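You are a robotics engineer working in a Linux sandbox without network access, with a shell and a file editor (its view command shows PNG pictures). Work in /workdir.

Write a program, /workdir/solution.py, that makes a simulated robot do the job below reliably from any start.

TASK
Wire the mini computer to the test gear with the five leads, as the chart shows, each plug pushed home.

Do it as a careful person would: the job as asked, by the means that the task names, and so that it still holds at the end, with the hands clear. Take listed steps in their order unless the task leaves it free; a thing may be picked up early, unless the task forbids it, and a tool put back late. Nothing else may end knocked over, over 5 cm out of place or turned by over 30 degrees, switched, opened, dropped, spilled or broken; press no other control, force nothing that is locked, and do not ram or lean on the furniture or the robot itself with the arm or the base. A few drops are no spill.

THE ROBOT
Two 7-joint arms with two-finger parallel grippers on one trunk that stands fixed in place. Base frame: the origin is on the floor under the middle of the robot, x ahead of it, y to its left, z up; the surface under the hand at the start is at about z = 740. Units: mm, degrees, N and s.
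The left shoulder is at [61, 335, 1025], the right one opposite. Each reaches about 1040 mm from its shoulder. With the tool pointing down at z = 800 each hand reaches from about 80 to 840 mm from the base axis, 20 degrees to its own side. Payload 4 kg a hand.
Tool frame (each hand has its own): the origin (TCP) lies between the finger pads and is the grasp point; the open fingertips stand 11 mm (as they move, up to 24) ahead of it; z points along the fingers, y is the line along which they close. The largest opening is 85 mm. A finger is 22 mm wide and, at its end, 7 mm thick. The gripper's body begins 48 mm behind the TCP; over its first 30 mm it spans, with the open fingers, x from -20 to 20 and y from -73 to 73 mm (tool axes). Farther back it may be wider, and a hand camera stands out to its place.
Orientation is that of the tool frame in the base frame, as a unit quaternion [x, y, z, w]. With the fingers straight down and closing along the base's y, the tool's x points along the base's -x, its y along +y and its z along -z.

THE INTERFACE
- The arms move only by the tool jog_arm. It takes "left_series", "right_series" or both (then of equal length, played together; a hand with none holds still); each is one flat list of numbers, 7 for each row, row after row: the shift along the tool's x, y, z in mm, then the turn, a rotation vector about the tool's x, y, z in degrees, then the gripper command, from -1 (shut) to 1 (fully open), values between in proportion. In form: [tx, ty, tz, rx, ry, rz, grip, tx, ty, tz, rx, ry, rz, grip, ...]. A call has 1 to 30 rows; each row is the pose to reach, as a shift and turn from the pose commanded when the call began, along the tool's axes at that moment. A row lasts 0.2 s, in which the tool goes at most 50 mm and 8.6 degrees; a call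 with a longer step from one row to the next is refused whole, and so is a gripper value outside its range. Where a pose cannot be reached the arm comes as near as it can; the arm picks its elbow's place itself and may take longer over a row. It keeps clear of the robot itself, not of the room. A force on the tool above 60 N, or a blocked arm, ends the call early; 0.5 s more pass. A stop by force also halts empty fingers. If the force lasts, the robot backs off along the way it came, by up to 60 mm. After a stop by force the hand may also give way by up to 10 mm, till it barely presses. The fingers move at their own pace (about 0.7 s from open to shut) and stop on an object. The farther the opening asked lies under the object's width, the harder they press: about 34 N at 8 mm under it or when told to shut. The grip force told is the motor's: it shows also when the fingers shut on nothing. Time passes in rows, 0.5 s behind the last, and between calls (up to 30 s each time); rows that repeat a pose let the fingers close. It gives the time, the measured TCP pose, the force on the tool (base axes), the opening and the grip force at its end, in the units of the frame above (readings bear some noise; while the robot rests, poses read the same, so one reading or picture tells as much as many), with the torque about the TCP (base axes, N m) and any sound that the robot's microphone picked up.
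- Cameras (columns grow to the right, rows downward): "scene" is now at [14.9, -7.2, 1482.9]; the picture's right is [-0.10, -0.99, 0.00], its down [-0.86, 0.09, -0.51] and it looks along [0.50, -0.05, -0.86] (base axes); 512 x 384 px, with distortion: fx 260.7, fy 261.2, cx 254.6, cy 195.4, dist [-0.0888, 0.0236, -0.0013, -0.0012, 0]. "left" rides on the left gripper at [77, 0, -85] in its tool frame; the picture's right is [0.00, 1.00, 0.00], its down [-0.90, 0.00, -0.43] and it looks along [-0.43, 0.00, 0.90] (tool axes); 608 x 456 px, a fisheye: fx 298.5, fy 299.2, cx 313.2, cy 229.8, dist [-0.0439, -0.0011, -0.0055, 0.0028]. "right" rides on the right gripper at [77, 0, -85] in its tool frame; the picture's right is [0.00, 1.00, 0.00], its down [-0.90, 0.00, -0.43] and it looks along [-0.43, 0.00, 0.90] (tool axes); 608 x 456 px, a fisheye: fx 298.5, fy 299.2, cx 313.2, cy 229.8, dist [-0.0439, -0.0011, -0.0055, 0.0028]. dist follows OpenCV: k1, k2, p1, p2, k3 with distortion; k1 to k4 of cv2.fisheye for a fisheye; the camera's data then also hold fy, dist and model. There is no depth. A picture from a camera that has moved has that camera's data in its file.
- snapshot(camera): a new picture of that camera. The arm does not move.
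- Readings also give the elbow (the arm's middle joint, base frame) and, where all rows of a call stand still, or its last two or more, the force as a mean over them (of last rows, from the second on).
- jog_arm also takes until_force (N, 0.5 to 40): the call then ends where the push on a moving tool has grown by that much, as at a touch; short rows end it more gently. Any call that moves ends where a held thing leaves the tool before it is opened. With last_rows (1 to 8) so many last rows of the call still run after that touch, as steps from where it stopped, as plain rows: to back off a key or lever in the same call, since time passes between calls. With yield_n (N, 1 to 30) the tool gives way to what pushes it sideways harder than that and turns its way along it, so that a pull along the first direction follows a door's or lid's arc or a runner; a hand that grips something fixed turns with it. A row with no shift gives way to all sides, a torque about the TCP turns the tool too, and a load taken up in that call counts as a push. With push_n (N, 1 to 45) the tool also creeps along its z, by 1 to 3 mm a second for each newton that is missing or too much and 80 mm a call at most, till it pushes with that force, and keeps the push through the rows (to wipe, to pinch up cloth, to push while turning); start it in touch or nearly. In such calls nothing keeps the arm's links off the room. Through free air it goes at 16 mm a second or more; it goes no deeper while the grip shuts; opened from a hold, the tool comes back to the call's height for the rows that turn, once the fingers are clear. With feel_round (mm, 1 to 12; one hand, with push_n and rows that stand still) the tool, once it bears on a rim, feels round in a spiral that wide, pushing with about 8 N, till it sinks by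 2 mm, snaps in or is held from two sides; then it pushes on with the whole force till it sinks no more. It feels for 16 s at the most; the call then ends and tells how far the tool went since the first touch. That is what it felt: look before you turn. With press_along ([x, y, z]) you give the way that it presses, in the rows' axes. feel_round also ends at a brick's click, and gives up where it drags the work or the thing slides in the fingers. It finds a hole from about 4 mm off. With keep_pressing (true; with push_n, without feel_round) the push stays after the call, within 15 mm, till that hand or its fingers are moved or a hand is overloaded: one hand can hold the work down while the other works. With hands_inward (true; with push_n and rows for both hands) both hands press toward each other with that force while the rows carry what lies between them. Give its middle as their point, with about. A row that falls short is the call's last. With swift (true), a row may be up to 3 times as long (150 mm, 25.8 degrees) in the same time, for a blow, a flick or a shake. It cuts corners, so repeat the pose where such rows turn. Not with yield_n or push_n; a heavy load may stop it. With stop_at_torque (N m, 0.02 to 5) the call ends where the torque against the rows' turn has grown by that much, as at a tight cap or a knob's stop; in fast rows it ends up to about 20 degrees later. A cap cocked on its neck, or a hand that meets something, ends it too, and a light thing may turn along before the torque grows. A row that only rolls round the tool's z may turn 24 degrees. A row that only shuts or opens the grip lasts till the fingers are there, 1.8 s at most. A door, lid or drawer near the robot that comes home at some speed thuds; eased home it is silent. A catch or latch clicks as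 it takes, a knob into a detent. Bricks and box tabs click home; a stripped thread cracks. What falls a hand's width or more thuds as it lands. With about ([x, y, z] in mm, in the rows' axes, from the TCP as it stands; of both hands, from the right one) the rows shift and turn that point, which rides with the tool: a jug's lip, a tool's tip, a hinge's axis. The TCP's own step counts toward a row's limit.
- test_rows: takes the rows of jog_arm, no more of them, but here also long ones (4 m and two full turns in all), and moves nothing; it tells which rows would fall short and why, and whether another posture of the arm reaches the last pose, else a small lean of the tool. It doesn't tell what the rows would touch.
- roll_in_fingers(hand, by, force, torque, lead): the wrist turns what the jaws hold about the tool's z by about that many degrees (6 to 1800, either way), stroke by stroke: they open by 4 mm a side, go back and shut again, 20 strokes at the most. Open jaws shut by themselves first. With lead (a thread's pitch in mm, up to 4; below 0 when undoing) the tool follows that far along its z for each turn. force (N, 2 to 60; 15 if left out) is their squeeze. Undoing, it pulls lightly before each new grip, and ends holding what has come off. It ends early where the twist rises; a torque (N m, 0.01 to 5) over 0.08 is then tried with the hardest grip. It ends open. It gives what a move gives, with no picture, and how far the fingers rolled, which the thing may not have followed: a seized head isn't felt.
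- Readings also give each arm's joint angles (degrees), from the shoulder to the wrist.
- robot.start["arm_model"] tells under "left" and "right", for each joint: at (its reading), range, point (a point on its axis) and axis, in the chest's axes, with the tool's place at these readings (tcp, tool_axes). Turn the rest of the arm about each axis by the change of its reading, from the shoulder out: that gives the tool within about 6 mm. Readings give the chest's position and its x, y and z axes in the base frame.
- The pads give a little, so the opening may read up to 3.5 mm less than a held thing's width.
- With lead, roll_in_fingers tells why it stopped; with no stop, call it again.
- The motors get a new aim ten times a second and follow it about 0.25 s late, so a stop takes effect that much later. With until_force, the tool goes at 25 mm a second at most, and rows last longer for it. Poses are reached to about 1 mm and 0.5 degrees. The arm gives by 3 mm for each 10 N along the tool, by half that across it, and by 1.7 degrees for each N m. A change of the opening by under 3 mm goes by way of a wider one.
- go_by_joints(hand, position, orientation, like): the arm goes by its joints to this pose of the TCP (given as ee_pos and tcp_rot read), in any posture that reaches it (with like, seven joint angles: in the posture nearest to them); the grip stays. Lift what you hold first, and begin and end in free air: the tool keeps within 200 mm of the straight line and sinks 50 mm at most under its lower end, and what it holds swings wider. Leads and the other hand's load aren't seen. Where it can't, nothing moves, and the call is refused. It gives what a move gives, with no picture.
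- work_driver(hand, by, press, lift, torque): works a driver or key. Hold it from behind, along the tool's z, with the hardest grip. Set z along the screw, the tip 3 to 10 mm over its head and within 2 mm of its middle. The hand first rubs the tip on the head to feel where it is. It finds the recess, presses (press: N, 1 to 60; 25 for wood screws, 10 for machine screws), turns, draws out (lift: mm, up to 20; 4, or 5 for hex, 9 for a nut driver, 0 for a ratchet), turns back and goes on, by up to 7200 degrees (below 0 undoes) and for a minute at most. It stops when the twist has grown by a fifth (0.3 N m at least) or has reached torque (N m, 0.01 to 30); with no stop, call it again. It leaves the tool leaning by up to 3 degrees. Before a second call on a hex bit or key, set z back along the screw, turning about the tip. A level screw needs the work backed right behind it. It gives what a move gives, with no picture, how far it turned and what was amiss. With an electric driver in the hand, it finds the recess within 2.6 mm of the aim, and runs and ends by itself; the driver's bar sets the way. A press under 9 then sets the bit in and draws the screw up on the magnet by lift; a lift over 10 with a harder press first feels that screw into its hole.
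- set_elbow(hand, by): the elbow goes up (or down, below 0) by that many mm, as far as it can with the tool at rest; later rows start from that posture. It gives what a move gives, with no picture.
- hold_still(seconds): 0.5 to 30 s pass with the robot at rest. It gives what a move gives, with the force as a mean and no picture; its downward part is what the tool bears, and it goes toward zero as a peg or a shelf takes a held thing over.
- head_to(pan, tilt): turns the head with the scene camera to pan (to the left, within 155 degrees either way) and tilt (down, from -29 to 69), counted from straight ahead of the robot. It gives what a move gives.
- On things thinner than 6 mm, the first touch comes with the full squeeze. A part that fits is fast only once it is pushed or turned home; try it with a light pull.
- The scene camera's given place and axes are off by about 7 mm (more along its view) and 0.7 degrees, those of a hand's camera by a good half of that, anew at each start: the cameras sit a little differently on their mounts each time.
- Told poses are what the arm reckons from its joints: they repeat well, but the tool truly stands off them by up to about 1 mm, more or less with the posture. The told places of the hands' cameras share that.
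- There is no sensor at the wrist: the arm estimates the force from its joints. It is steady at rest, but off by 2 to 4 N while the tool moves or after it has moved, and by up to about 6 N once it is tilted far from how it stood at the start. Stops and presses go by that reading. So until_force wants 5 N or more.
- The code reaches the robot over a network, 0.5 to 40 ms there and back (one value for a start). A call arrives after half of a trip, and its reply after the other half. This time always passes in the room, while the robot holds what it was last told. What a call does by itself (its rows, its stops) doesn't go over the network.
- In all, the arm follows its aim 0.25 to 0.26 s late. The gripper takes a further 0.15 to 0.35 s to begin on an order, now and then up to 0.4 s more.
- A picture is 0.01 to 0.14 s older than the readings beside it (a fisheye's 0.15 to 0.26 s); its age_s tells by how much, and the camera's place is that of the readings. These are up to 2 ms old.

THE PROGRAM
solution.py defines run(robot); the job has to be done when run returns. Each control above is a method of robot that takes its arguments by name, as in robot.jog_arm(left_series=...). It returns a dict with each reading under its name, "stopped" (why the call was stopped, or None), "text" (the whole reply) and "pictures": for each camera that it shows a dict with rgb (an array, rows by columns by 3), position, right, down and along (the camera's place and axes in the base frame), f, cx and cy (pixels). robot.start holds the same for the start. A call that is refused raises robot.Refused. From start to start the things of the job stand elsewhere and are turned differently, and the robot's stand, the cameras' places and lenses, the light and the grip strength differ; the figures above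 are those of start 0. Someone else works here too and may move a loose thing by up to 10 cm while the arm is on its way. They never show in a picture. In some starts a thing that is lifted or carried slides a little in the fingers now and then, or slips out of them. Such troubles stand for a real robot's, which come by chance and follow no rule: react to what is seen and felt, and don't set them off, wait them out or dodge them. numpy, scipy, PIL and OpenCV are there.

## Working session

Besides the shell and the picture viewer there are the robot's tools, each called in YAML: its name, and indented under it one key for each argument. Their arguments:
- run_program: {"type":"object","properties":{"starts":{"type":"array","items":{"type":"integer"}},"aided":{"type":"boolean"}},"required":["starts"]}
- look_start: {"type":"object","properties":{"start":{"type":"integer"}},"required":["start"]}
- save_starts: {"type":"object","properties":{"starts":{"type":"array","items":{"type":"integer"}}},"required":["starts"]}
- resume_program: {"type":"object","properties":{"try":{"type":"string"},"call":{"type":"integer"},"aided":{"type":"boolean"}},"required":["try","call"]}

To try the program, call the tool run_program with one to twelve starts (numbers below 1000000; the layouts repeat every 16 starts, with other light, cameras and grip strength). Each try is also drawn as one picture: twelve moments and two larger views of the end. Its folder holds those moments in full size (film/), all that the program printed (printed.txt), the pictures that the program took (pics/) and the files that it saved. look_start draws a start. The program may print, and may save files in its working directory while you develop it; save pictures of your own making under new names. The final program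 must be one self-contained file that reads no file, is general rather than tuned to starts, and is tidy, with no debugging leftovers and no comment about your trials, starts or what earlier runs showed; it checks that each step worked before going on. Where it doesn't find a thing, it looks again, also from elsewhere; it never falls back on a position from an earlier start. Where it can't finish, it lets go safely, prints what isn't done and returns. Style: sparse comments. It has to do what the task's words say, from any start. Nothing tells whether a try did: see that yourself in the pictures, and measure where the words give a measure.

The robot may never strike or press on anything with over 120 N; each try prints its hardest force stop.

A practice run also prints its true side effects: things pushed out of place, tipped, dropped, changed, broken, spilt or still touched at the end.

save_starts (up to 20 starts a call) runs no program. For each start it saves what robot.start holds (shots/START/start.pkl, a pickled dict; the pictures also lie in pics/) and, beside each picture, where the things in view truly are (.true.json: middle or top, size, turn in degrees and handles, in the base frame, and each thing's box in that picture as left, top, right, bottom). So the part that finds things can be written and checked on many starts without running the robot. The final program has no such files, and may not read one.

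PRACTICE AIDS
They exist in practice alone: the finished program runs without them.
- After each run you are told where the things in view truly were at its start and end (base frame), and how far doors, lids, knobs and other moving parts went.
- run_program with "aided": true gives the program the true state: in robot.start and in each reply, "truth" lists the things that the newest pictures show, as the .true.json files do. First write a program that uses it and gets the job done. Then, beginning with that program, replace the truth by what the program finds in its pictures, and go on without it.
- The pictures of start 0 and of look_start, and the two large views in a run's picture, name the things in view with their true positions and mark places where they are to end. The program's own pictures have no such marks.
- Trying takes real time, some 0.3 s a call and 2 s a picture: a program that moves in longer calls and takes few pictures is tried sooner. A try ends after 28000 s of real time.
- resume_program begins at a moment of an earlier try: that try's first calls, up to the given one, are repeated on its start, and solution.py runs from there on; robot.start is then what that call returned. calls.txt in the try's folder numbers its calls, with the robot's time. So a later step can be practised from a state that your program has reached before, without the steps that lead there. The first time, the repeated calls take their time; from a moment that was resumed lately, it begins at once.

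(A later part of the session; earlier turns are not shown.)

```bash
cd /workdir; cat dev/p7_job.py
```

```text
class Job:
    """Each round surveys the table, then puts in one plug or moves a lead to free one."""

    ROUNDS = 90

    def __init__(self, robot):
        self.robot = robot
        self.arms = self.left, self.right = Arm(robot, 'left'), Arm(robot, 'right')
        self.row, self.mishaps, self.missed_pinches, self.stuck = None, [], [], 0
        self.pulls, self.swings = dict.fromkeys(KINDS, 0), dict.fromkeys(KINDS, 0)
        self.random = np.random.default_rng(0)

    def look(self, arm):
        camera = arm.look()
        camera.table = self.row.table
        points = self.row.top_grid(7.0)
        camera.maps = colour_maps(camera, points[8:-4, 4:-4])
        return camera

    def go(self, arm, pose, opening=None, settle=0):
        """Take an empty hand to a pose, over the top of the gear if need be."""
        self.make_room(arm, arm.p, pose[0])
        here, wide = (arm.p, arm.R), max(arm.opening, opening or 0)
        if clearance(self.row, between([here, pose], arm.turning, 20, 10), wide) > 15 and min(arm.p[2], pose[0][2]) > 815:
            return arm.move(pose, opening=opening, settle=settle)
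        top = max(940, arm.p[2])
        return arm.move(raised(here, top)) and arm.move(raised(pose, max(940, pose[0][2])), pose, opening=opening, settle=settle)

    def make_room(self, arm, *points):
        """Send the other arm aside from where this one will work."""
        other = self.left if arm is self.right else self.right
        need = max(other.sign * p[1] for p in points) + 310
        if other.sign * other.p[1] < need - 10:
            top = max(other.p[2], 960)
            other.move(raised((other.p, other.R), top), (np.array([390, other.sign * need, top]), tool(0)))

    def set_posture(self, arm, turning):
        if arm.in_posture(turning):
            return True
        arm.move(raised((arm.p, arm.R), max(arm.p[2], 960)), (np.r_[380, arm.p[1], 1060], tool(0)))
        return arm.take_posture(turning)

    def start(self):
        """Bring the arms aside, find the row of gear, and calibrate the hand cameras."""
        for arm in self.arms:
            arm.turning = arm.sign if arm.q[5] > 0 else -arm.sign
            arm.move((np.r_[400, arm.p[1], 1110], arm.R), (np.r_[400, 430 * arm.sign, 1100], tool(0)), opening=85)
        for arm in self.arms:
            arm.take_posture(1)
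            log('posture', arm.side, arm.q, arm.turning)
        for head in (None, (0, 55), (10, 48), (-15, 60)):
            if head:
                self.robot.head_to(pan=head[0], tilt=head[1])
            self.row = guess_row(Camera(self.robot.snapshot(camera='scene')['pictures']['scene']))
            if self.row and self.calibrate() and self.find_row():
                return True
        return False

    def calibrate(self):
        for arm in self.arms:
            cameras = []
            for x, y, z, yaw in ((-150, 170, 880, 70), (-160, 270, 860, 100), (-170, 220, 840, 60), (-140, 120, 900, 90)):
                if arm.mount is MOUNT and self.go(arm, (self.row.at([x, y * arm.sign, z - TABLE]), tool(yaw * arm.turning)), 85, settle=1):
                    cameras.append(arm.look())
                    arm.mount = (len(cameras) > 1 and fit_mount(cameras)) or MOUNT
            log('mount', arm.side, arm.mount[0], len(cameras))
        return all(arm.mount is not MOUNT for arm in self.arms)

    def view_face(self, y, attempt=0):
        """A picture of the faces of the gear, at a place along the row."""
        x, side, z, tilt = ((-72, 0, 120, 22), (-80, 25, 100, 25), (-60, -25, 125, 14), (-95, 0, 95, 30))[attempt % 4]
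        pose = self.row.at([x, y + side, z]), tool(self.row.yaw, tilt)
        arms = [arm for arm in self.arms if arm.reaches([pose])] or self.arms
        arm = min(arms, key=lambda arm: np.linalg.norm(arm.shoulder - pose[0]))
        self.go(arm, pose, 85, settle=1)
        return self.look(arm)

    def find_row(self):
        return any(self.row.find_computer(self.view_face(0, attempt)) for attempt in range(4))

    def find_sockets(self):
        """Find the sockets that aren't known yet, and look again at one that was missed twice."""
        for socket in sorted(self.row.sockets, key=lambda s: (s.places[0] < 0, abs(s.places[0]))):
            for attempt, least in enumerate((0.5, 0.45, 0.38, 0.33)):
                if socket.p is None or socket.misses > 1:
                    self.row.find_socket(socket, self.view_face(np.mean(socket.places), attempt + socket.misses), least)
                    socket.misses = 0

    def survey(self):
        """Look over the table, from other places each time that nothing could be done."""
        x, aside, z = ((-105, 0, 220), (-160, 45, 195), (-65, -45, 235))[self.stuck % 3]
        cameras = []
        for arm in sorted(self.arms, key=lambda arm: arm.sign * self.row.local(arm.p)[1]):
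            for y in (110, 330):
                self.go(arm, (self.row.at([x, y * arm.sign + aside, z]), tool(self.row.yaw)), 85, settle=1)
                cameras.append(self.look(arm))
        view = Survey(self.row, cameras)
        log('sockets', [None if s.p is None else s.p[:2].round(1).tolist() for s in self.row.sockets])
        log('survey t', self.left.reply['time_s'], ' '.join('%s(%.0f %.0f %.0f %.2f %s)' % (p.kind.name, *p.p[:2], p.yaw, p.score, p.room.entries[:1]) for p in view.plugs()))
        log(' seated', ' '.join('%s(%.1f %.1f %.2f)' % (s.kind.name, *(p.p - seated_plug(self.row, s).p)[:2], p.score) for s, p in view.seated.items()))
        return view

    def open_sockets(self, kind):
        return [s for s in self.row.sockets if s.kind is kind and not s.plugged and s.p is not None]

    def arms_near(self, point):
        return sorted(self.arms, key=lambda arm: np.linalg.norm(arm.shoulder - point))

    def way_for(self, plug, socket, entries, arms=None):
        entries = entries or [(3.0, 0)] * (self.stuck > 1)
        ways = (Way(self.row, arm, plug, socket, lean, gap, entry) for arm in arms or self.arms_near((plug.p + socket.p) / 2)
                for lean in Way.LEANS for gap, entry in entries)
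        return next((way for way in ways if way.possible()), None)

    def troubles(self, plug):
        return sum(kind is plug.kind and np.linalg.norm(p - plug.p) < 12 for kind, p in self.mishaps)

    def takeable(self, plug):
        return any(self.way_for(plug, socket, [(4.5, 0)]) for socket in self.open_sockets(plug.kind))

    def safe_first(self, plug, twin):
        """Whether the twin can still be taken once this plug is in; it about keeps its distance from the gear."""
        x, twin_x = self.row.local(plug.p)[0], self.row.local(twin.p)[0]
        return twin_x < -100 or (twin_x < min(-58, x + 10) and self.takeable(twin))

    def ready_way(self, view, kind, choosy):
        """The best way to put in one of a lead's plugs as they lie; None if none is free enough."""
        options, sockets, plugs = [], self.open_sockets(kind), view.loose[kind]
        if choosy and len(plugs) != sum(s.kind is kind and not s.plugged for s in self.row.sockets):
            return None
        straight = paired(self.row, plugs, sockets)
        for plug, socket in product(plugs, sockets):
            crossed = view.crossings(plug, socket)
            cost = 30 * self.troubles(plug) - 20 * plug.score + 45 * len(crossed)
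            if len(plugs) == len(sockets) == 2:
                twin = plugs[plugs[0] is plug]
                crossed_next = view.crossings(twin, sockets[sockets[0] is socket])
                # Carrying both ends over the same loop winds the lead round it, and the network lead is too stiff to twist.
                twisted = (plug, socket) not in straight
                if choosy and (crossed & crossed_next or (twisted and kind is NET) or not self.safe_first(plug, twin)):
                    continue
                cost += 20 * len(crossed_next) + 35 * twisted + 25 * (self.row.local(twin.p)[0] > self.row.local(plug.p)[0])
            way = self.way_for(plug, socket, plug.room.entries) if self.troubles(plug) < 2 else None
            if way:
                options.append((cost + 0.5 * abs(way.entry), way))
        log(' ways', [(round(c), w.socket.name, w.plug.p[:2].round().tolist()) for c, w in options])
        return min(options, key=lambda o: o[0])[1] if options else None

    def lead_order(self, view):
        """A half-done lead first, then the order in which finished leads lie least in the way of the others."""
        kinds = [kind for kind in KINDS if self.open_sockets(kind)]
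        harm = {}
        for first, later in permutations(kinds, 2):
            pairs = paired(self.row, view.loose[later], self.open_sockets(later))
            harm[first, later] = sum(hindrance(self.row, first, *pair) for pair in pairs)
            harm[first, later] += 2.5 * np.clip(sum(on_top(view, a, b) for a, b in product(view.loose[later], view.loose[first])), 0, 1)
        order = min(permutations(kinds), key=lambda order: sum(harm[pair] for pair in combinations(order, 2)))
        log(' order', [k.name for k in order], sum(harm[pair] for pair in combinations(order, 2)))

        def rank(kind):
            begun = any(s.plugged for s in self.row.sockets if s.kind is kind)
            return (sum(k is kind for k, _ in self.mishaps) + self.pulls[kind]) // 8, not begun
        return sorted(order, key=rank)

    def look_closely(self, way, view):
        """The plug as pictures from over it and from beside it show it; None if it is no longer there."""
        arm, plug, cameras = way.arm, way.plug, []
        p, R = raised(way.grasp, TABLE + 80)
        sides = sorted(((p + side * R[:, 1] * [1, 1, 0], R) for side in (-75, 75)), key=lambda pose: self.row.local(pose[0])[0])
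        sides = [pose for pose in sides if arm.reaches([pose]) and clearance(self.row, [pose], way.opening) > 10]
        for pose in sides[:1] + [(p, R)]:
            if not self.go(arm, pose, way.opening, settle=2):
                return None
            cameras.insert(0, self.look(arm))
        near = self.row.at(grid(self.row.local(plug.p) * [1, 1, 0] + [45, 45, 0], [-1, 0, 0], [0, -1, 0], 90, 90, Survey.STEP))
        found = [p for camera in cameras for p in find_plugs(plug.kind, [camera], near) if np.linalg.norm(p.p - plug.p) < 22]
        if not found:
            log(' gone', truth(arm, plug.kind))
            return None
        plug = with_slope(found[0], cameras) if sides else found[0]
        plug.room = Room(self.row, (cameras + view.nearest(plug))[:2], plug)
        log(' close', plug.p, plug.yaw, plug.pitch, plug.score, plug.room.entries[:2], len(plug.room.crossed), truth(arm, plug.kind, plug.p))
        return plug

    def pick(self, way, view):
        """Take the plug from the table. Gives the way as it turned out, or None."""
        arm, kind = way.arm, way.plug.kind
        if not self.set_posture(arm, way.turning):
            return None
        self.make_room(arm, way.grasp[0], way.socket.p)
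        for _ in range(2):
            before, plug = way.plug, self.look_closely(way, view)
            way = plug and self.way_for(plug, way.socket, plug.room.entries, [arm])
            if way is None or abs(wrap(plug.yaw - before.yaw)) > 60:
                return None
            if distance(plug.p, before.p) < 8 and abs(wrap(plug.yaw - before.yaw)) < 15:
                break
        if not self.lower(arm, way.landing, way.opening):
            return None
        if way.entry or kind.round:
            arm.move(way.grasp, step=5, settle=1)
        way.hold(plug, arm.p, arm.R)
        for _ in range(2):
            arm.set_opening(0)
            arm.stay()
            log(' shut', way.lean, way.entry, arm.width - kind.width, way.held_p)
            if not kind.round and abs(arm.width - 0.08 * abs(way.lean[1]) - kind.height) < 0.9:
                self.tip_over(way)
                break
            if abs(arm.width - kind.width) > 1.2:
                break
            slid, burdened = self.in_hand(way)
            if burdened:
                break
            if -4 < slid < 7:
                return way
            way.grasp = way.along(slid)
            if clearance(self.row, [way.grasp], way.opening) < 2:
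                break
            arm.set_opening(way.opening)
            arm.move(way.grasp, step=4, settle=1)
        self.let_go(arm, way.opening)
        return None

    def tip_over(self, way):
        """Roll a plug that lay on its narrow side so far that it settles flat, and let it go."""
        arm, start = way.arm, raised(way.grasp, way.grasp[0][2] + 45)
        for roll in self.random.permutation([-62, 62]):
            R = tool(way.plug.yaw, way.lean[0], roll)
            p = way.plug.p - R @ way.held_p
            end = raised((p, R), TABLE + 4 - (hand_shape(way.opening) @ R[2]).min())
            steps = between([start, raised(end, end[0][2] + 15), end], arm.turning, 20, 7)
            log(' tip?', roll, arm.reaches(steps), clearance(self.row, steps, way.opening), self.row.local(p - 320 * R[:, 2])[0], end[0][2] + (R @ way.held_p)[2] - TABLE)
            if arm.reaches(steps) and clearance(self.row, steps, way.opening) > 8 and self.row.local(p - 320 * R[:, 2])[0] < -50:
                ok = arm.move(start, *steps, settle=1)
                log(' tipped', ok, arm.q, arm.width, notes(arm))
                arm.set_opening(way.opening)
                arm.stay()
                arm.move(raised((arm.p, arm.R), arm.p[2] + 40), raised(start, start[0][2] + 30))
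                return

    def lower(self, arm, pose, opening):
        """Bring open fingers down to the table. False if they land on something."""
        above = pose[0] - 16 * pose[1][:, 2], pose[1]
        arm.move(raised(above, max(arm.p[2], above[0][2])), opening=opening)
        guard = {'until_force': 15} if clearance(self.row, [pose, above], opening) < 14 else {}
        clear = arm.move(above, settle=1, **guard)
        rest = arm.force
        if clear:
            arm.move(pose, step=6, settle=2)
            if np.abs(arm.p - pose[0]).max() > 0.8 and arm.force[2] - rest[2] < 3:
                arm.move(pose, settle=2)
        if arm.p[2] - pose[0][2] > 2.0:
            log(' landed on something', clear, arm.p - pose[0], arm.force - rest)
            arm.shift(50 * UP)
            return False
        return True

    def let_go(self, arm, opening):
        arm.set_opening(opening)
        arm.stay()
        arm.shift(50 * UP)

    def in_hand(self, way):
        """How far the held plug sits ahead of its place in the fingers, and whether another cable lies on it."""
        camera = self.look(way.arm)
        expected = way.held(*camera.hand)
        fits = [expected.moved([x, 0, 0, 0, 0, 0]).fit([camera], (3, 0.5, 0.3, 1, 1, 1), (3.0, 1.5)) for x in (0, -6, 6, -12, 12)]
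        seen = max(fits, key=lambda plug: plug.score + 0.08 * (plug is fits[0]))
        log(' held', (seen.p - expected.p) @ expected.R, seen.score, burden(camera, seen, KINDS[1:]), 'w', way.arm.width, truth(way.arm, way.plug.kind, expected.p, expected))
        return (seen.p - expected.p) @ expected.R[:, 0] * (seen.score > 0.35), burden(camera, seen, KINDS[1:]) > 0.3

    def push(self, way, force, pitch=0, **options):
        """Push the held plug toward its socket, turning its nose up by pitch. True if it is heard to snap in."""
        arm = way.arm
        pivot = arm.R.T @ (way.socket.p - arm.p) if pitch else way.held_p + way.held_R @ way.plug.kind.tip
        steps = [(np.zeros(3), -pitch * min(k / 2, 1) * arm.R.T @ self.row.R[:, 1]) for k in range(1, 5 if pitch else 4)]
        arm.jog(steps, push_n=force, press_along=(arm.R.T @ self.row.R[:, 0]).tolist(), about=pivot.tolist(), **options)
        log(' push', force, pitch, arm.p - way.facing(0)[0], arm.force, notes(arm))
        return arm.heard('snap', 'click')

    def ease_in(self, way):
        """Rock a plug that sticks askew in its socket till it slides home."""
        arm = way.arm
        for pitch in (0, 6, 6, -9, -9, -5):
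            swing = turn(-pitch * self.row.R[:, 1])
            after = way.socket.p + swing @ (arm.p - way.socket.p) + 4 * self.row.R[:, 0], swing @ arm.R
            if not arm.holds(way.plug.kind) or (pitch and clearance(self.row, [after], arm.width) < 1.5):
                return False
            if self.push(way, 16 if pitch else 22, pitch):
                return True
        return False

    def wedged(self, way):
        """Let go of a plug that has snapped in. If it stands out askew, as on a caught cable, draw it out again."""
        arm, socket, kind = way.arm, way.socket, way.plug.kind
        self.push(way, 18)
        arm.set_opening(kind.width + 8)
        arm.stay()
        home = seated_plug(self.row, socket)
        seen = home.fit([self.look(arm)], (4, 3, 0.3, 0.5, 0.5, 6))
        gap, skew = (home.p - seen.p) @ self.row.R[:, 0], abs(wrap(seen.yaw - home.yaw))
        log(' gap', socket.name, gap, wrap(seen.yaw - home.yaw), seen.score, truth(arm, kind, home.p))
        if gap + 0.4 * skew < 3.0 or seen.score < 0.45 or socket.doubts > 1:
            return False
        socket.doubts, pops = socket.doubts + 1, arm.pops
        arm.set_opening(0)
        arm.stay()
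        arm.shift(-(kind.nose + 16) * self.row.R[:, 0], step=5)
        log(' WEDGED', arm.width, notes(arm))
        arm.pops = pops
        return True

    def press_in(self, way):
        """Feel for the socket and push the plug till it snaps in."""
        arm, kind = way.arm, way.plug.kind
        for rise in (0, 3.5, -3.5):
            pose = way.facing(4, rise)
            arm.move(pose, step=10, settle=2)
            if np.abs(arm.p - pose[0]).max() > 0.7:
                arm.move(pose, settle=2)
            if self.push(way, 14, feel_round=4):
                return True
            if (arm.p - way.facing(0)[0]) @ self.row.R[:, 0] > 0.45 * kind.nose and self.ease_in(way):
                return True
            arm.move(way.facing(10), step=5)
            if not arm.holds(kind):
                break
        return False

    def plug_in(self, way, view):
        """Take a plug to its socket and push it home, or else lay it down again."""
        kind, lay = way.plug.kind, way.plug.p
        log('PLUG', way.socket.name, way.arm.side, way.plug.p.round(), round(way.plug.yaw))
        guard = self.guard(view, way.plug.strand, 8 + 4 * self.troubles(way.plug))
        way = self.pick(way, view)
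        if way is None:
            self.mishaps.append((kind, lay))
            return
        arm, start = way.arm, way.grasp
        back = way.plug.room.way_out(way.entry)
        for pose in (way.along(-back), way.along(-0.7 * back)):
            if back and clearance(self.row, [pose], kind.width) > 3 and way.carry(pose):
                log(' back', back, np.linalg.norm(pose[0] - start[0]))
                start = pose
                arm.move(start, step=10)
                break
        path = way.carry(start) or way.carry(way.grasp) or []
        carried = path and arm.move(*path, way.facing(18), step=24, angle=6, settle=1, **guard)
        log(' carried', carried, guard, arm.force, notes(arm))
        if carried and arm.holds(kind):
            slid, _ = self.in_hand(way)
            if abs(slid) > 4:
                way.held_p = way.held_p + slid * way.held_R[:, 0]
            if way.fits_socket(0.8) and self.press_in(way) and not self.wedged(way):
                way.socket.plugged = True
                arm.shift(50 * UP)
                return
            way.socket.misses += 1
        log(' FAILED')
        self.mishaps.append((kind, lay))
        if path and arm.holds(kind):
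            steps = between([start, *path], arm.turning, 24, 6)
            reached = np.argmin([np.linalg.norm(p - arm.p) + np.linalg.norm(turn_between(R, arm.R)) for p, R in steps])
            arm.move(*steps[:reached][::-1], raised(start, start[0][2] + 20))
            arm.move(raised(start, start[0][2] + 2), step=5, until_force=8)
        self.let_go(arm, way.opening)

    def guard(self, view, points, force):
        """Options that end a move at a slight tug, where these points are close to a finished lead."""
        close = any(view.done(kind) and view.touches(kind, points, 15) for kind in KINDS)
        return {'until_force': min(force, 20)} if close else {}

    def check_by_touch(self, socket):
        """Grip the plug that should be in a socket and push it home again. True if it had come loose."""
        kind = socket.kind
        plug = lying(kind, socket.p, self.row.yaw)
        ways = (Way(self.row, arm, plug, socket, lean, 4.5) for arm in self.arms_near(socket.p) for lean in Way.LEANS)
        way = next((way for way in ways if way.fits_socket()), None)
        if way is None:
            return False
        arm, pose = way.arm, way.facing(3 - kind.nose)
        if not (self.go(arm, raised(pose, pose[0][2] + 50), way.opening) and self.lower(arm, pose, way.opening)):
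            return False
        arm.set_opening(0)
        arm.stay()
        socket.plugged = arm.holds(kind)
        log('TOUCH', socket.name, arm.width, socket.plugged)
        loose = not socket.plugged or self.push(way, 18)
        self.let_go(arm, way.opening)
        return loose

    def recheck(self, view):
        """Feel for plugs that don't show in their sockets, and for any that was heard to pop out. True if any was felt for."""
        pops, felt = self.left.pops + self.right.pops, False
        self.left.pops = self.right.pops = 0
        for socket, plug in sorted(view.seated.items(), key=lambda item: item[1].score):
            doubtful = plug.score < 0.35 or (plug.p - seated_plug(self.row, socket).p) @ self.row.R[:, 0] < -5
            if pops > 0 or (doubtful and socket.checks < 2 and self.stuck % 3 == 0):
                pops -= self.check_by_touch(socket)
                socket.checks += 1
                felt = True
        return felt

    def press_all_home(self):
        """A tug on its cable can draw a plug partly out without a sound, so each one gets a last push."""
        for socket in sorted((s for s in self.row.sockets if s.plugged), key=lambda s: s.p[1]):
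            self.check_by_touch(socket)

    def first_workable(self, view, kind, options):
        """The best of these pulls that an arm can do, as the arguments of pull; None if there is none."""
        plugs = view.loose[kind]
        noise = self.random.normal(0, 0.5 + 2 * self.pulls[kind], len(options))
        for k in np.argsort([-pull.worth for pull in options] - noise):
            pull = options[k]
            spot, after = pull.places[0][0], sorted(pull.plugs, key=lambda plug: -self.row.local(plug.p)[0])
            twin = max(plugs, key=lambda plug: distance(plug.strand, spot), default=None)
            if len(after) == 1 and len(plugs) == 2 and not self.safe_first(after[0], twin):
                continue
            if pull.worth < -60 or (after and (self.row.local(after[0].p)[0] > -48 or not self.takeable(after[0]))):
                continue
            if any(missed is kind and distance(p, spot) < 15 for missed, p in self.missed_pinches):
                continue
            for arm in self.arms_near(spot):
                plan = pull.poses(self.row, arm)
                if plan:
                    log('PULL', kind.name, arm.side, 'SWING' * view.done(kind), pull.worth, pull.lift, spot[:2].round(), pull.places[-1][0][:2].round(), [(p.p[:2].round(), round(p.yaw)) for p in after])
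                    anchored = any(s.plugged for s in self.row.sockets if s.kind is kind)
                    guard = {'until_force': 8} if anchored else self.guard(view, np.array([p for p, _ in pull.places]), 8)
                    return (arm, kind, spot, *plan, guard)
        return None

    def freeing_pull(self, view, kind):
        """A pull that brings a plug of this lead into the open."""
        plugs, options = view.loose[kind], drags(view, kind)
        for plug in plugs:
            options += pulls(view, plug, next((twin for twin in plugs if twin is not plug), None))
        return self.first_workable(view, kind, options)

    def uncovering_pull(self, view, kind):
        """A pull that takes a finished lead off a plug of this one."""
        for cover in KINDS:
            if view.done(cover) and self.swings[cover] < 2 and any(
                    view.encloses(cover, plug.p) or view.touches(cover, course(plug)[:12], 8) for plug in view.loose[kind]):
                plan = self.first_workable(view, cover, swings(view, cover, kind))
                if plan:
                    self.swings[cover] += 1
                    return plan
        return None

    def over_cable(self, arm, kind, spot, grasp):
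        """The pinch, moved sideways onto the cable; one that rides on another lies elsewhere than it seemed. None if it isn't there."""
        axes = frame(angles(grasp[1])[0])
        for _ in range(3):
            if not self.go(arm, raised(grasp, grasp[0][2] + 58), 14, settle=2):
                break
            aside = cable_offset(self.look(arm), kind, spot, axes)
            log(' cable', aside)
            if aside is None:
                break
            spot, grasp = spot + aside * axes[:, 1], (grasp[0] + aside * axes[:, 1], grasp[1])
            if clearance(self.row, [grasp], 14) < 1.5:
                break
            if abs(aside) < 5:
                return grasp
        return None

    def pull(self, arm, kind, spot, turning, poses, guard):
        self.pulls[kind] += 1
        self.missed_pinches.append((kind, spot))
        self.make_room(arm, spot, poses[-1][0])
        grasp = self.set_posture(arm, turning) and self.over_cable(arm, kind, spot, poses[0])
        if grasp and self.lower(arm, grasp, 14):
            arm.shift(-full_depth(arm.R) * UP, opening=0, settle=1)
            arm.stay()
            log(' pinched', arm.width, arm.force)
            if 0.8 < arm.width < 7.5:
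                self.missed_pinches.pop()
                ok = arm.move(*poses[1:], step=14, angle=5, **guard)
                log(' drawn', ok, guard, arm.width, arm.force, notes(arm))
            self.let_go(arm, 18)

    def next_step(self, view):
        """Put in one plug, or move a lead so that one can be taken. False if neither can be done."""
        for kind in self.lead_order(view):
            way = self.ready_way(view, kind, choosy=self.pulls[kind] < 5)
            plain = way and len(view.loose[kind]) == 1 and not view.crossings(way.plug, way.socket)
            plan = (None if plain else self.uncovering_pull(view, kind)) or (None if way else self.freeing_pull(view, kind))
            if plan:
                self.pull(*plan)
                return True
            way = way or self.ready_way(view, kind, choosy=False)
            if way:
                self.plug_in(way, view)
                return True
        return False

    def work(self):
        pressed = False
        for _ in range(self.ROUNDS):
            self.find_sockets()
            view = self.survey()
            if self.recheck(view):
                continue
            done = sum(s.plugged for s in self.row.sockets)
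            finished = done == len(self.row.sockets) or self.stuck > 5
            if finished and pressed:
                return
            pressed = finished
            if finished:
                self.press_all_home()
            elif not self.next_step(view):
                log('STUCK')
                self.stuck += 1
                self.mishaps, self.missed_pinches, self.swings = [], [], dict.fromkeys(KINDS, 0)
            elif sum(s.plugged for s in self.row.sockets) > done:
                self.stuck = 0

    def leave(self):
        """Let go of anything that is held, close over the table, and raise both hands."""
        for arm in self.arms:
            if arm.opening == 0 and arm.width > 0.8:
                arm.shift((TABLE + 28 - arm.p[2]) * UP, until_force=8)
                arm.set_opening(arm.width + 10)
            if arm.p[2] < 940:
                arm.move(raised((arm.p, arm.R), 960))


def main(robot):
    job = Job(robot)
    try:
        if job.start():
            job.work()
    except robot.Refused as refusal:
        print('Stopped, as a move was refused:', refusal)
    job.leave()
    missing = [s.name for s in (job.row.sockets if job.row else chart()) if not s.plugged]
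    print('Not done, no plug in: ' + ', '.join(missing) if missing else 'All ten plugs are home.')
```

```bash
cd /workdir; cat dev/p2_arm.py; cat dev/fs.py; cat dev/rec.py; cat dev/dbg.py; ls runs | tail -15; ls runs/034_start436 | head -20
```

```text
def between(poses, turning, step, angle):
    """Poses (position, axes) in short steps along a way; turning is the side to which the wrist has room."""
    stops = [np.r_[p, angles(R)] for p, R in poses]
    for stop in stops:
        stop[3] = wrap(stop[3] - 90 * turning) + 90 * turning
    out = []
    for a, b in zip(stops, stops[1:]):
        n = max(1, int(np.ceil(max(np.linalg.norm((b - a)[:3]) / step, np.linalg.norm((b - a)[3:]) / angle))))
        out += [a + (b - a) * k / n for k in range(1, n + 1)]
    return [(v[:3], tool(*v[3:])) for v in out]


class Arm:
    """One arm: readings, moves in the base frame, and pictures with the camera's mount corrected."""

    PLAIN = [-20, 35, -60, 110, 50, 60, 90]
    FLIPPED = [-20, 35, -60, 110, -130, -60, -40]

    def __init__(self, robot, side):
        self.robot, self.side = robot, side
        self.sign = 1 if side == 'left' else -1
        self.shoulder = np.array([61.0, 335 * self.sign, 1025])
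        self.mount, self.bias, self.turning, self.pops = MOUNT, np.zeros(3), 1, 0
        self.read(robot.start)
        told = self.R.T @ (robot.start['pictures'][side]['position'] - self.p)
        self.told_mount = np.array([76.8, 0.0, told[2]])
        self.opening = 85.0

    def read(self, reply):
        self.reply = reply
        self.p = np.array(reply[self.side + '_ee_pos']) + self.bias
        self.R = Rotation.from_quat(reply[self.side + '_tcp_rot']).as_matrix()
        self.q = np.array(reply[self.side + '_joint angles'])
        self.force = np.array(reply[self.side + '_wrist_force'])
        self.width = reply[self.side + '_width']
        self.pops += self.heard('pop')

    def heard(self, *sounds):
        return sum(line.count(s) for line in self.reply.get('text', '').split('\n') if line.startswith('heard') for s in sounds)

    def holds(self, kind):
        return abs(self.width - kind.width) < 1.5

    def reaches(self, poses):
        return all(262 < np.linalg.norm(p - 309.5 * R[:, 2] - self.shoulder) < 700 for p, R in poses)

    def jog(self, steps, opening=None, **options):
        """Play steps (shift in base axes, turn in tool axes), all counted from the present pose."""
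        self.opening = self.opening if opening is None else opening
        grip = float(np.clip(self.opening / 42.5 - 1, -1, 1))
        rows = [float(v) for shift, rot in steps for v in (*(self.R.T @ shift), *rot, grip)]
        self.read(self.robot.jog_arm(**{self.side + '_series': rows}, **options))
        return not self.reply['stopped'] and 'out of reach' not in self.reply['text']

    def move(self, *poses, opening=None, step=42.0, angle=7.5, settle=0, **options):
        """Go through poses in straight lines. False if stopped or short."""
        todo = between([(self.p, self.R), *poses], self.turning, step, angle)
        todo += todo[-1:] * settle
        while todo:
            n = 1
            while n < min(len(todo), 30) and np.linalg.norm(turn_between(self.R, todo[n][1])) < 150:
                n += 1
            if not self.jog([(p - self.p, turn_between(self.R, R)) for p, R in todo[:n]], opening, **options):
                return False
            todo = todo[n:]
        return True

    def shift(self, by, opening=None, step=20.0, settle=0, **options):
        by = np.array(by, float)
        n = int(np.clip(np.ceil(np.linalg.norm(by) / step), 1, 30 - settle))
        return self.jog([(by * min(k, n) / n, (0, 0, 0)) for k in range(1, n + settle + 1)], opening, **options)

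    def set_opening(self, opening):
        return self.shift([0, 0, 0], opening=opening)

    def stay(self, **options):
        return self.shift([0, 0, 0], settle=2, **options)

    def in_posture(self, turning):
        flipped = turning != self.sign
        return (self.q[5] < 0) == flipped and self.q[1] > 5 and self.q[2] < 0 and abs(self.q[4] + 40) < 175 and abs(self.q[6]) < 165

    def take_posture(self, turning):
        """Put the wrist so that it has room to turn to the left (1) or right (-1). Starts in free air."""
        like = self.PLAIN if turning == self.sign else self.FLIPPED
        for x, y, z, tilt in ((420, 330, 1100, 10), (400, 430, 1080, 25), (380, 400, 1120, 0), (450, 520, 1120, 45), (420, 330, 1100, 10)):
            if self.in_posture(turning):
                break
            p, R = np.array([x, y * self.sign, z], float), tool(0, tilt)
            self.move((p, R))
            try:
                self.read(self.robot.go_by_joints(hand=self.side, position=[float(v) for v in p], like=like,
                                                  orientation=Rotation.from_matrix(R).as_quat().tolist()))
            except self.robot.Refused as refusal:
                log('refused', self.side, tilt, self.q, refusal)
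        self.turning = self.sign if self.q[5] > 0 else -self.sign
        return self.turning == turning

    def look(self):
        camera = Camera(self.robot.snapshot(camera=self.side)['pictures'][self.side])
        # The picture's pose is steadier than the tool's reading, so the latter is tied to it.
        R = camera.R @ MOUNT[1].T
        p = camera.pos - R @ self.told_mount
        self.bias = self.bias + 0.5 * (p - self.p)
        camera.hand = self.p, self.R = p, R
        camera.opening = float(np.clip(self.width, 0, 85))
        return self.correct(camera)

    def correct(self, camera):
        p, R = camera.hand
        camera.pos, camera.R = p + R @ self.mount[0], R @ self.mount[1]
        return camera
import pickle,sys,glob
for d in sorted(glob.glob('/workdir/runs/'+sys.argv[1])):
  L=pickle.load(open(d+'/log.pkl','rb'))
  for i,(n,kw,r) in enumerate(L):
    s=r.get('stopped')
    if s and 'as much as' not in s and 'sank' not in s and ('limit' in s or 'block' in s):
        print(d[-12:],i,s[:110])
        for j in range(i-1,i+1):
            n,kw,r=L[j]
            if n=='snapshot':continue
            side='left' if 'left_series' in kw else 'right'
            print('  ',j,side,[k for k in kw if 'series' not in k],len(kw.get(side+'_series',[]))//7,*[r.get(side+'_'+k) for k in('ee_pos','tcp_rot','wrist_force','width','joint angles')],[l for l in r['text'].split('\n') if 'heard' in l])

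class Recorder:
    def __init__(s, robot):
        s._r, s.start, s.Refused, s.log = robot, robot.start, robot.Refused, []
        s._add('start', {}, robot.start)
    def _add(s, name, kw, r):
        q = {k: v for k, v in r.items() if k != 'pictures'}
        q['pictures'] = {c: {a: b for a, b in p.items() if a != 'rgb'} for c, p in r.get('pictures', {}).items()}
        s.log.append((name, kw, q))
    def __getattr__(s, name):
        f = getattr(s._r, name)
        def call(**kw):
            r = f(**kw); s._add(name, kw, r); return r
        return call
    def save(s):
        import pickle
        pickle.dump(s.log, open('log.pkl', 'wb'))

def run(robot):
    rec = Recorder(robot); REC.append(rec)
    try:
        main(rec)
    finally:
        rec.save()

np.set_printoptions(precision=1,suppress=True,linewidth=200)
REC=[]
def log(*a):
    with open('out.txt','a') as f: f.write('[%d] '%(len(REC[0].log)-1)+' '.join(str(round(float(x),2)) if isinstance(x,(float,np.floating)) else str(x).replace('array','').replace('np.float64','') for x in a)+'\n')
def notes(A):
    return [l.split(';')[0].replace('the %s tool went since the '%A.side,'').split('hand): ')[-1] for l in A.reply['text'].split('\n') if not l.startswith(('left_','right_','chest','head','time_s')) and 'joints allow' not in l]
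def truth(A,kind,at=None,exp=None):
    T=REC[0].log[-1][2].get('truth')
    if not T:return ''
    if isinstance(T,dict):T=T.get('things',T)
    col=dict(power='black',video='purple',net='yellow',usb='blue',sound='green')[kind.name]
    t=[t for t in T if col in t['name'] and 'plug' in t['name']]
    if not t:return ''
    at=A.p if at is None else at
    t=min(t,key=lambda t:np.linalg.norm(np.array(t['centre'])-at));F=frame(t['yaw']+90)
    c=np.array(t['centre'])+F[:,0]*{'power':-1.1,'video':-2,'net':-2.8,'usb':-1.3,'sound':-3.6}[kind.name]
    return 'TRUE d%s %d tilt%d'%((c-at)@F,wrap(t['yaw']+90),t['tilt'])
033_start430
033_start431
033_start433
034_start432
034_start434
034_start436
034_start437
034_start438
034_start442
034_start445
034_start447
034_start452
034_start453
034_start454
034_start458
calls.txt
film
film.png
log.pkl
out.txt
pics
printed.txt
solution.py
```

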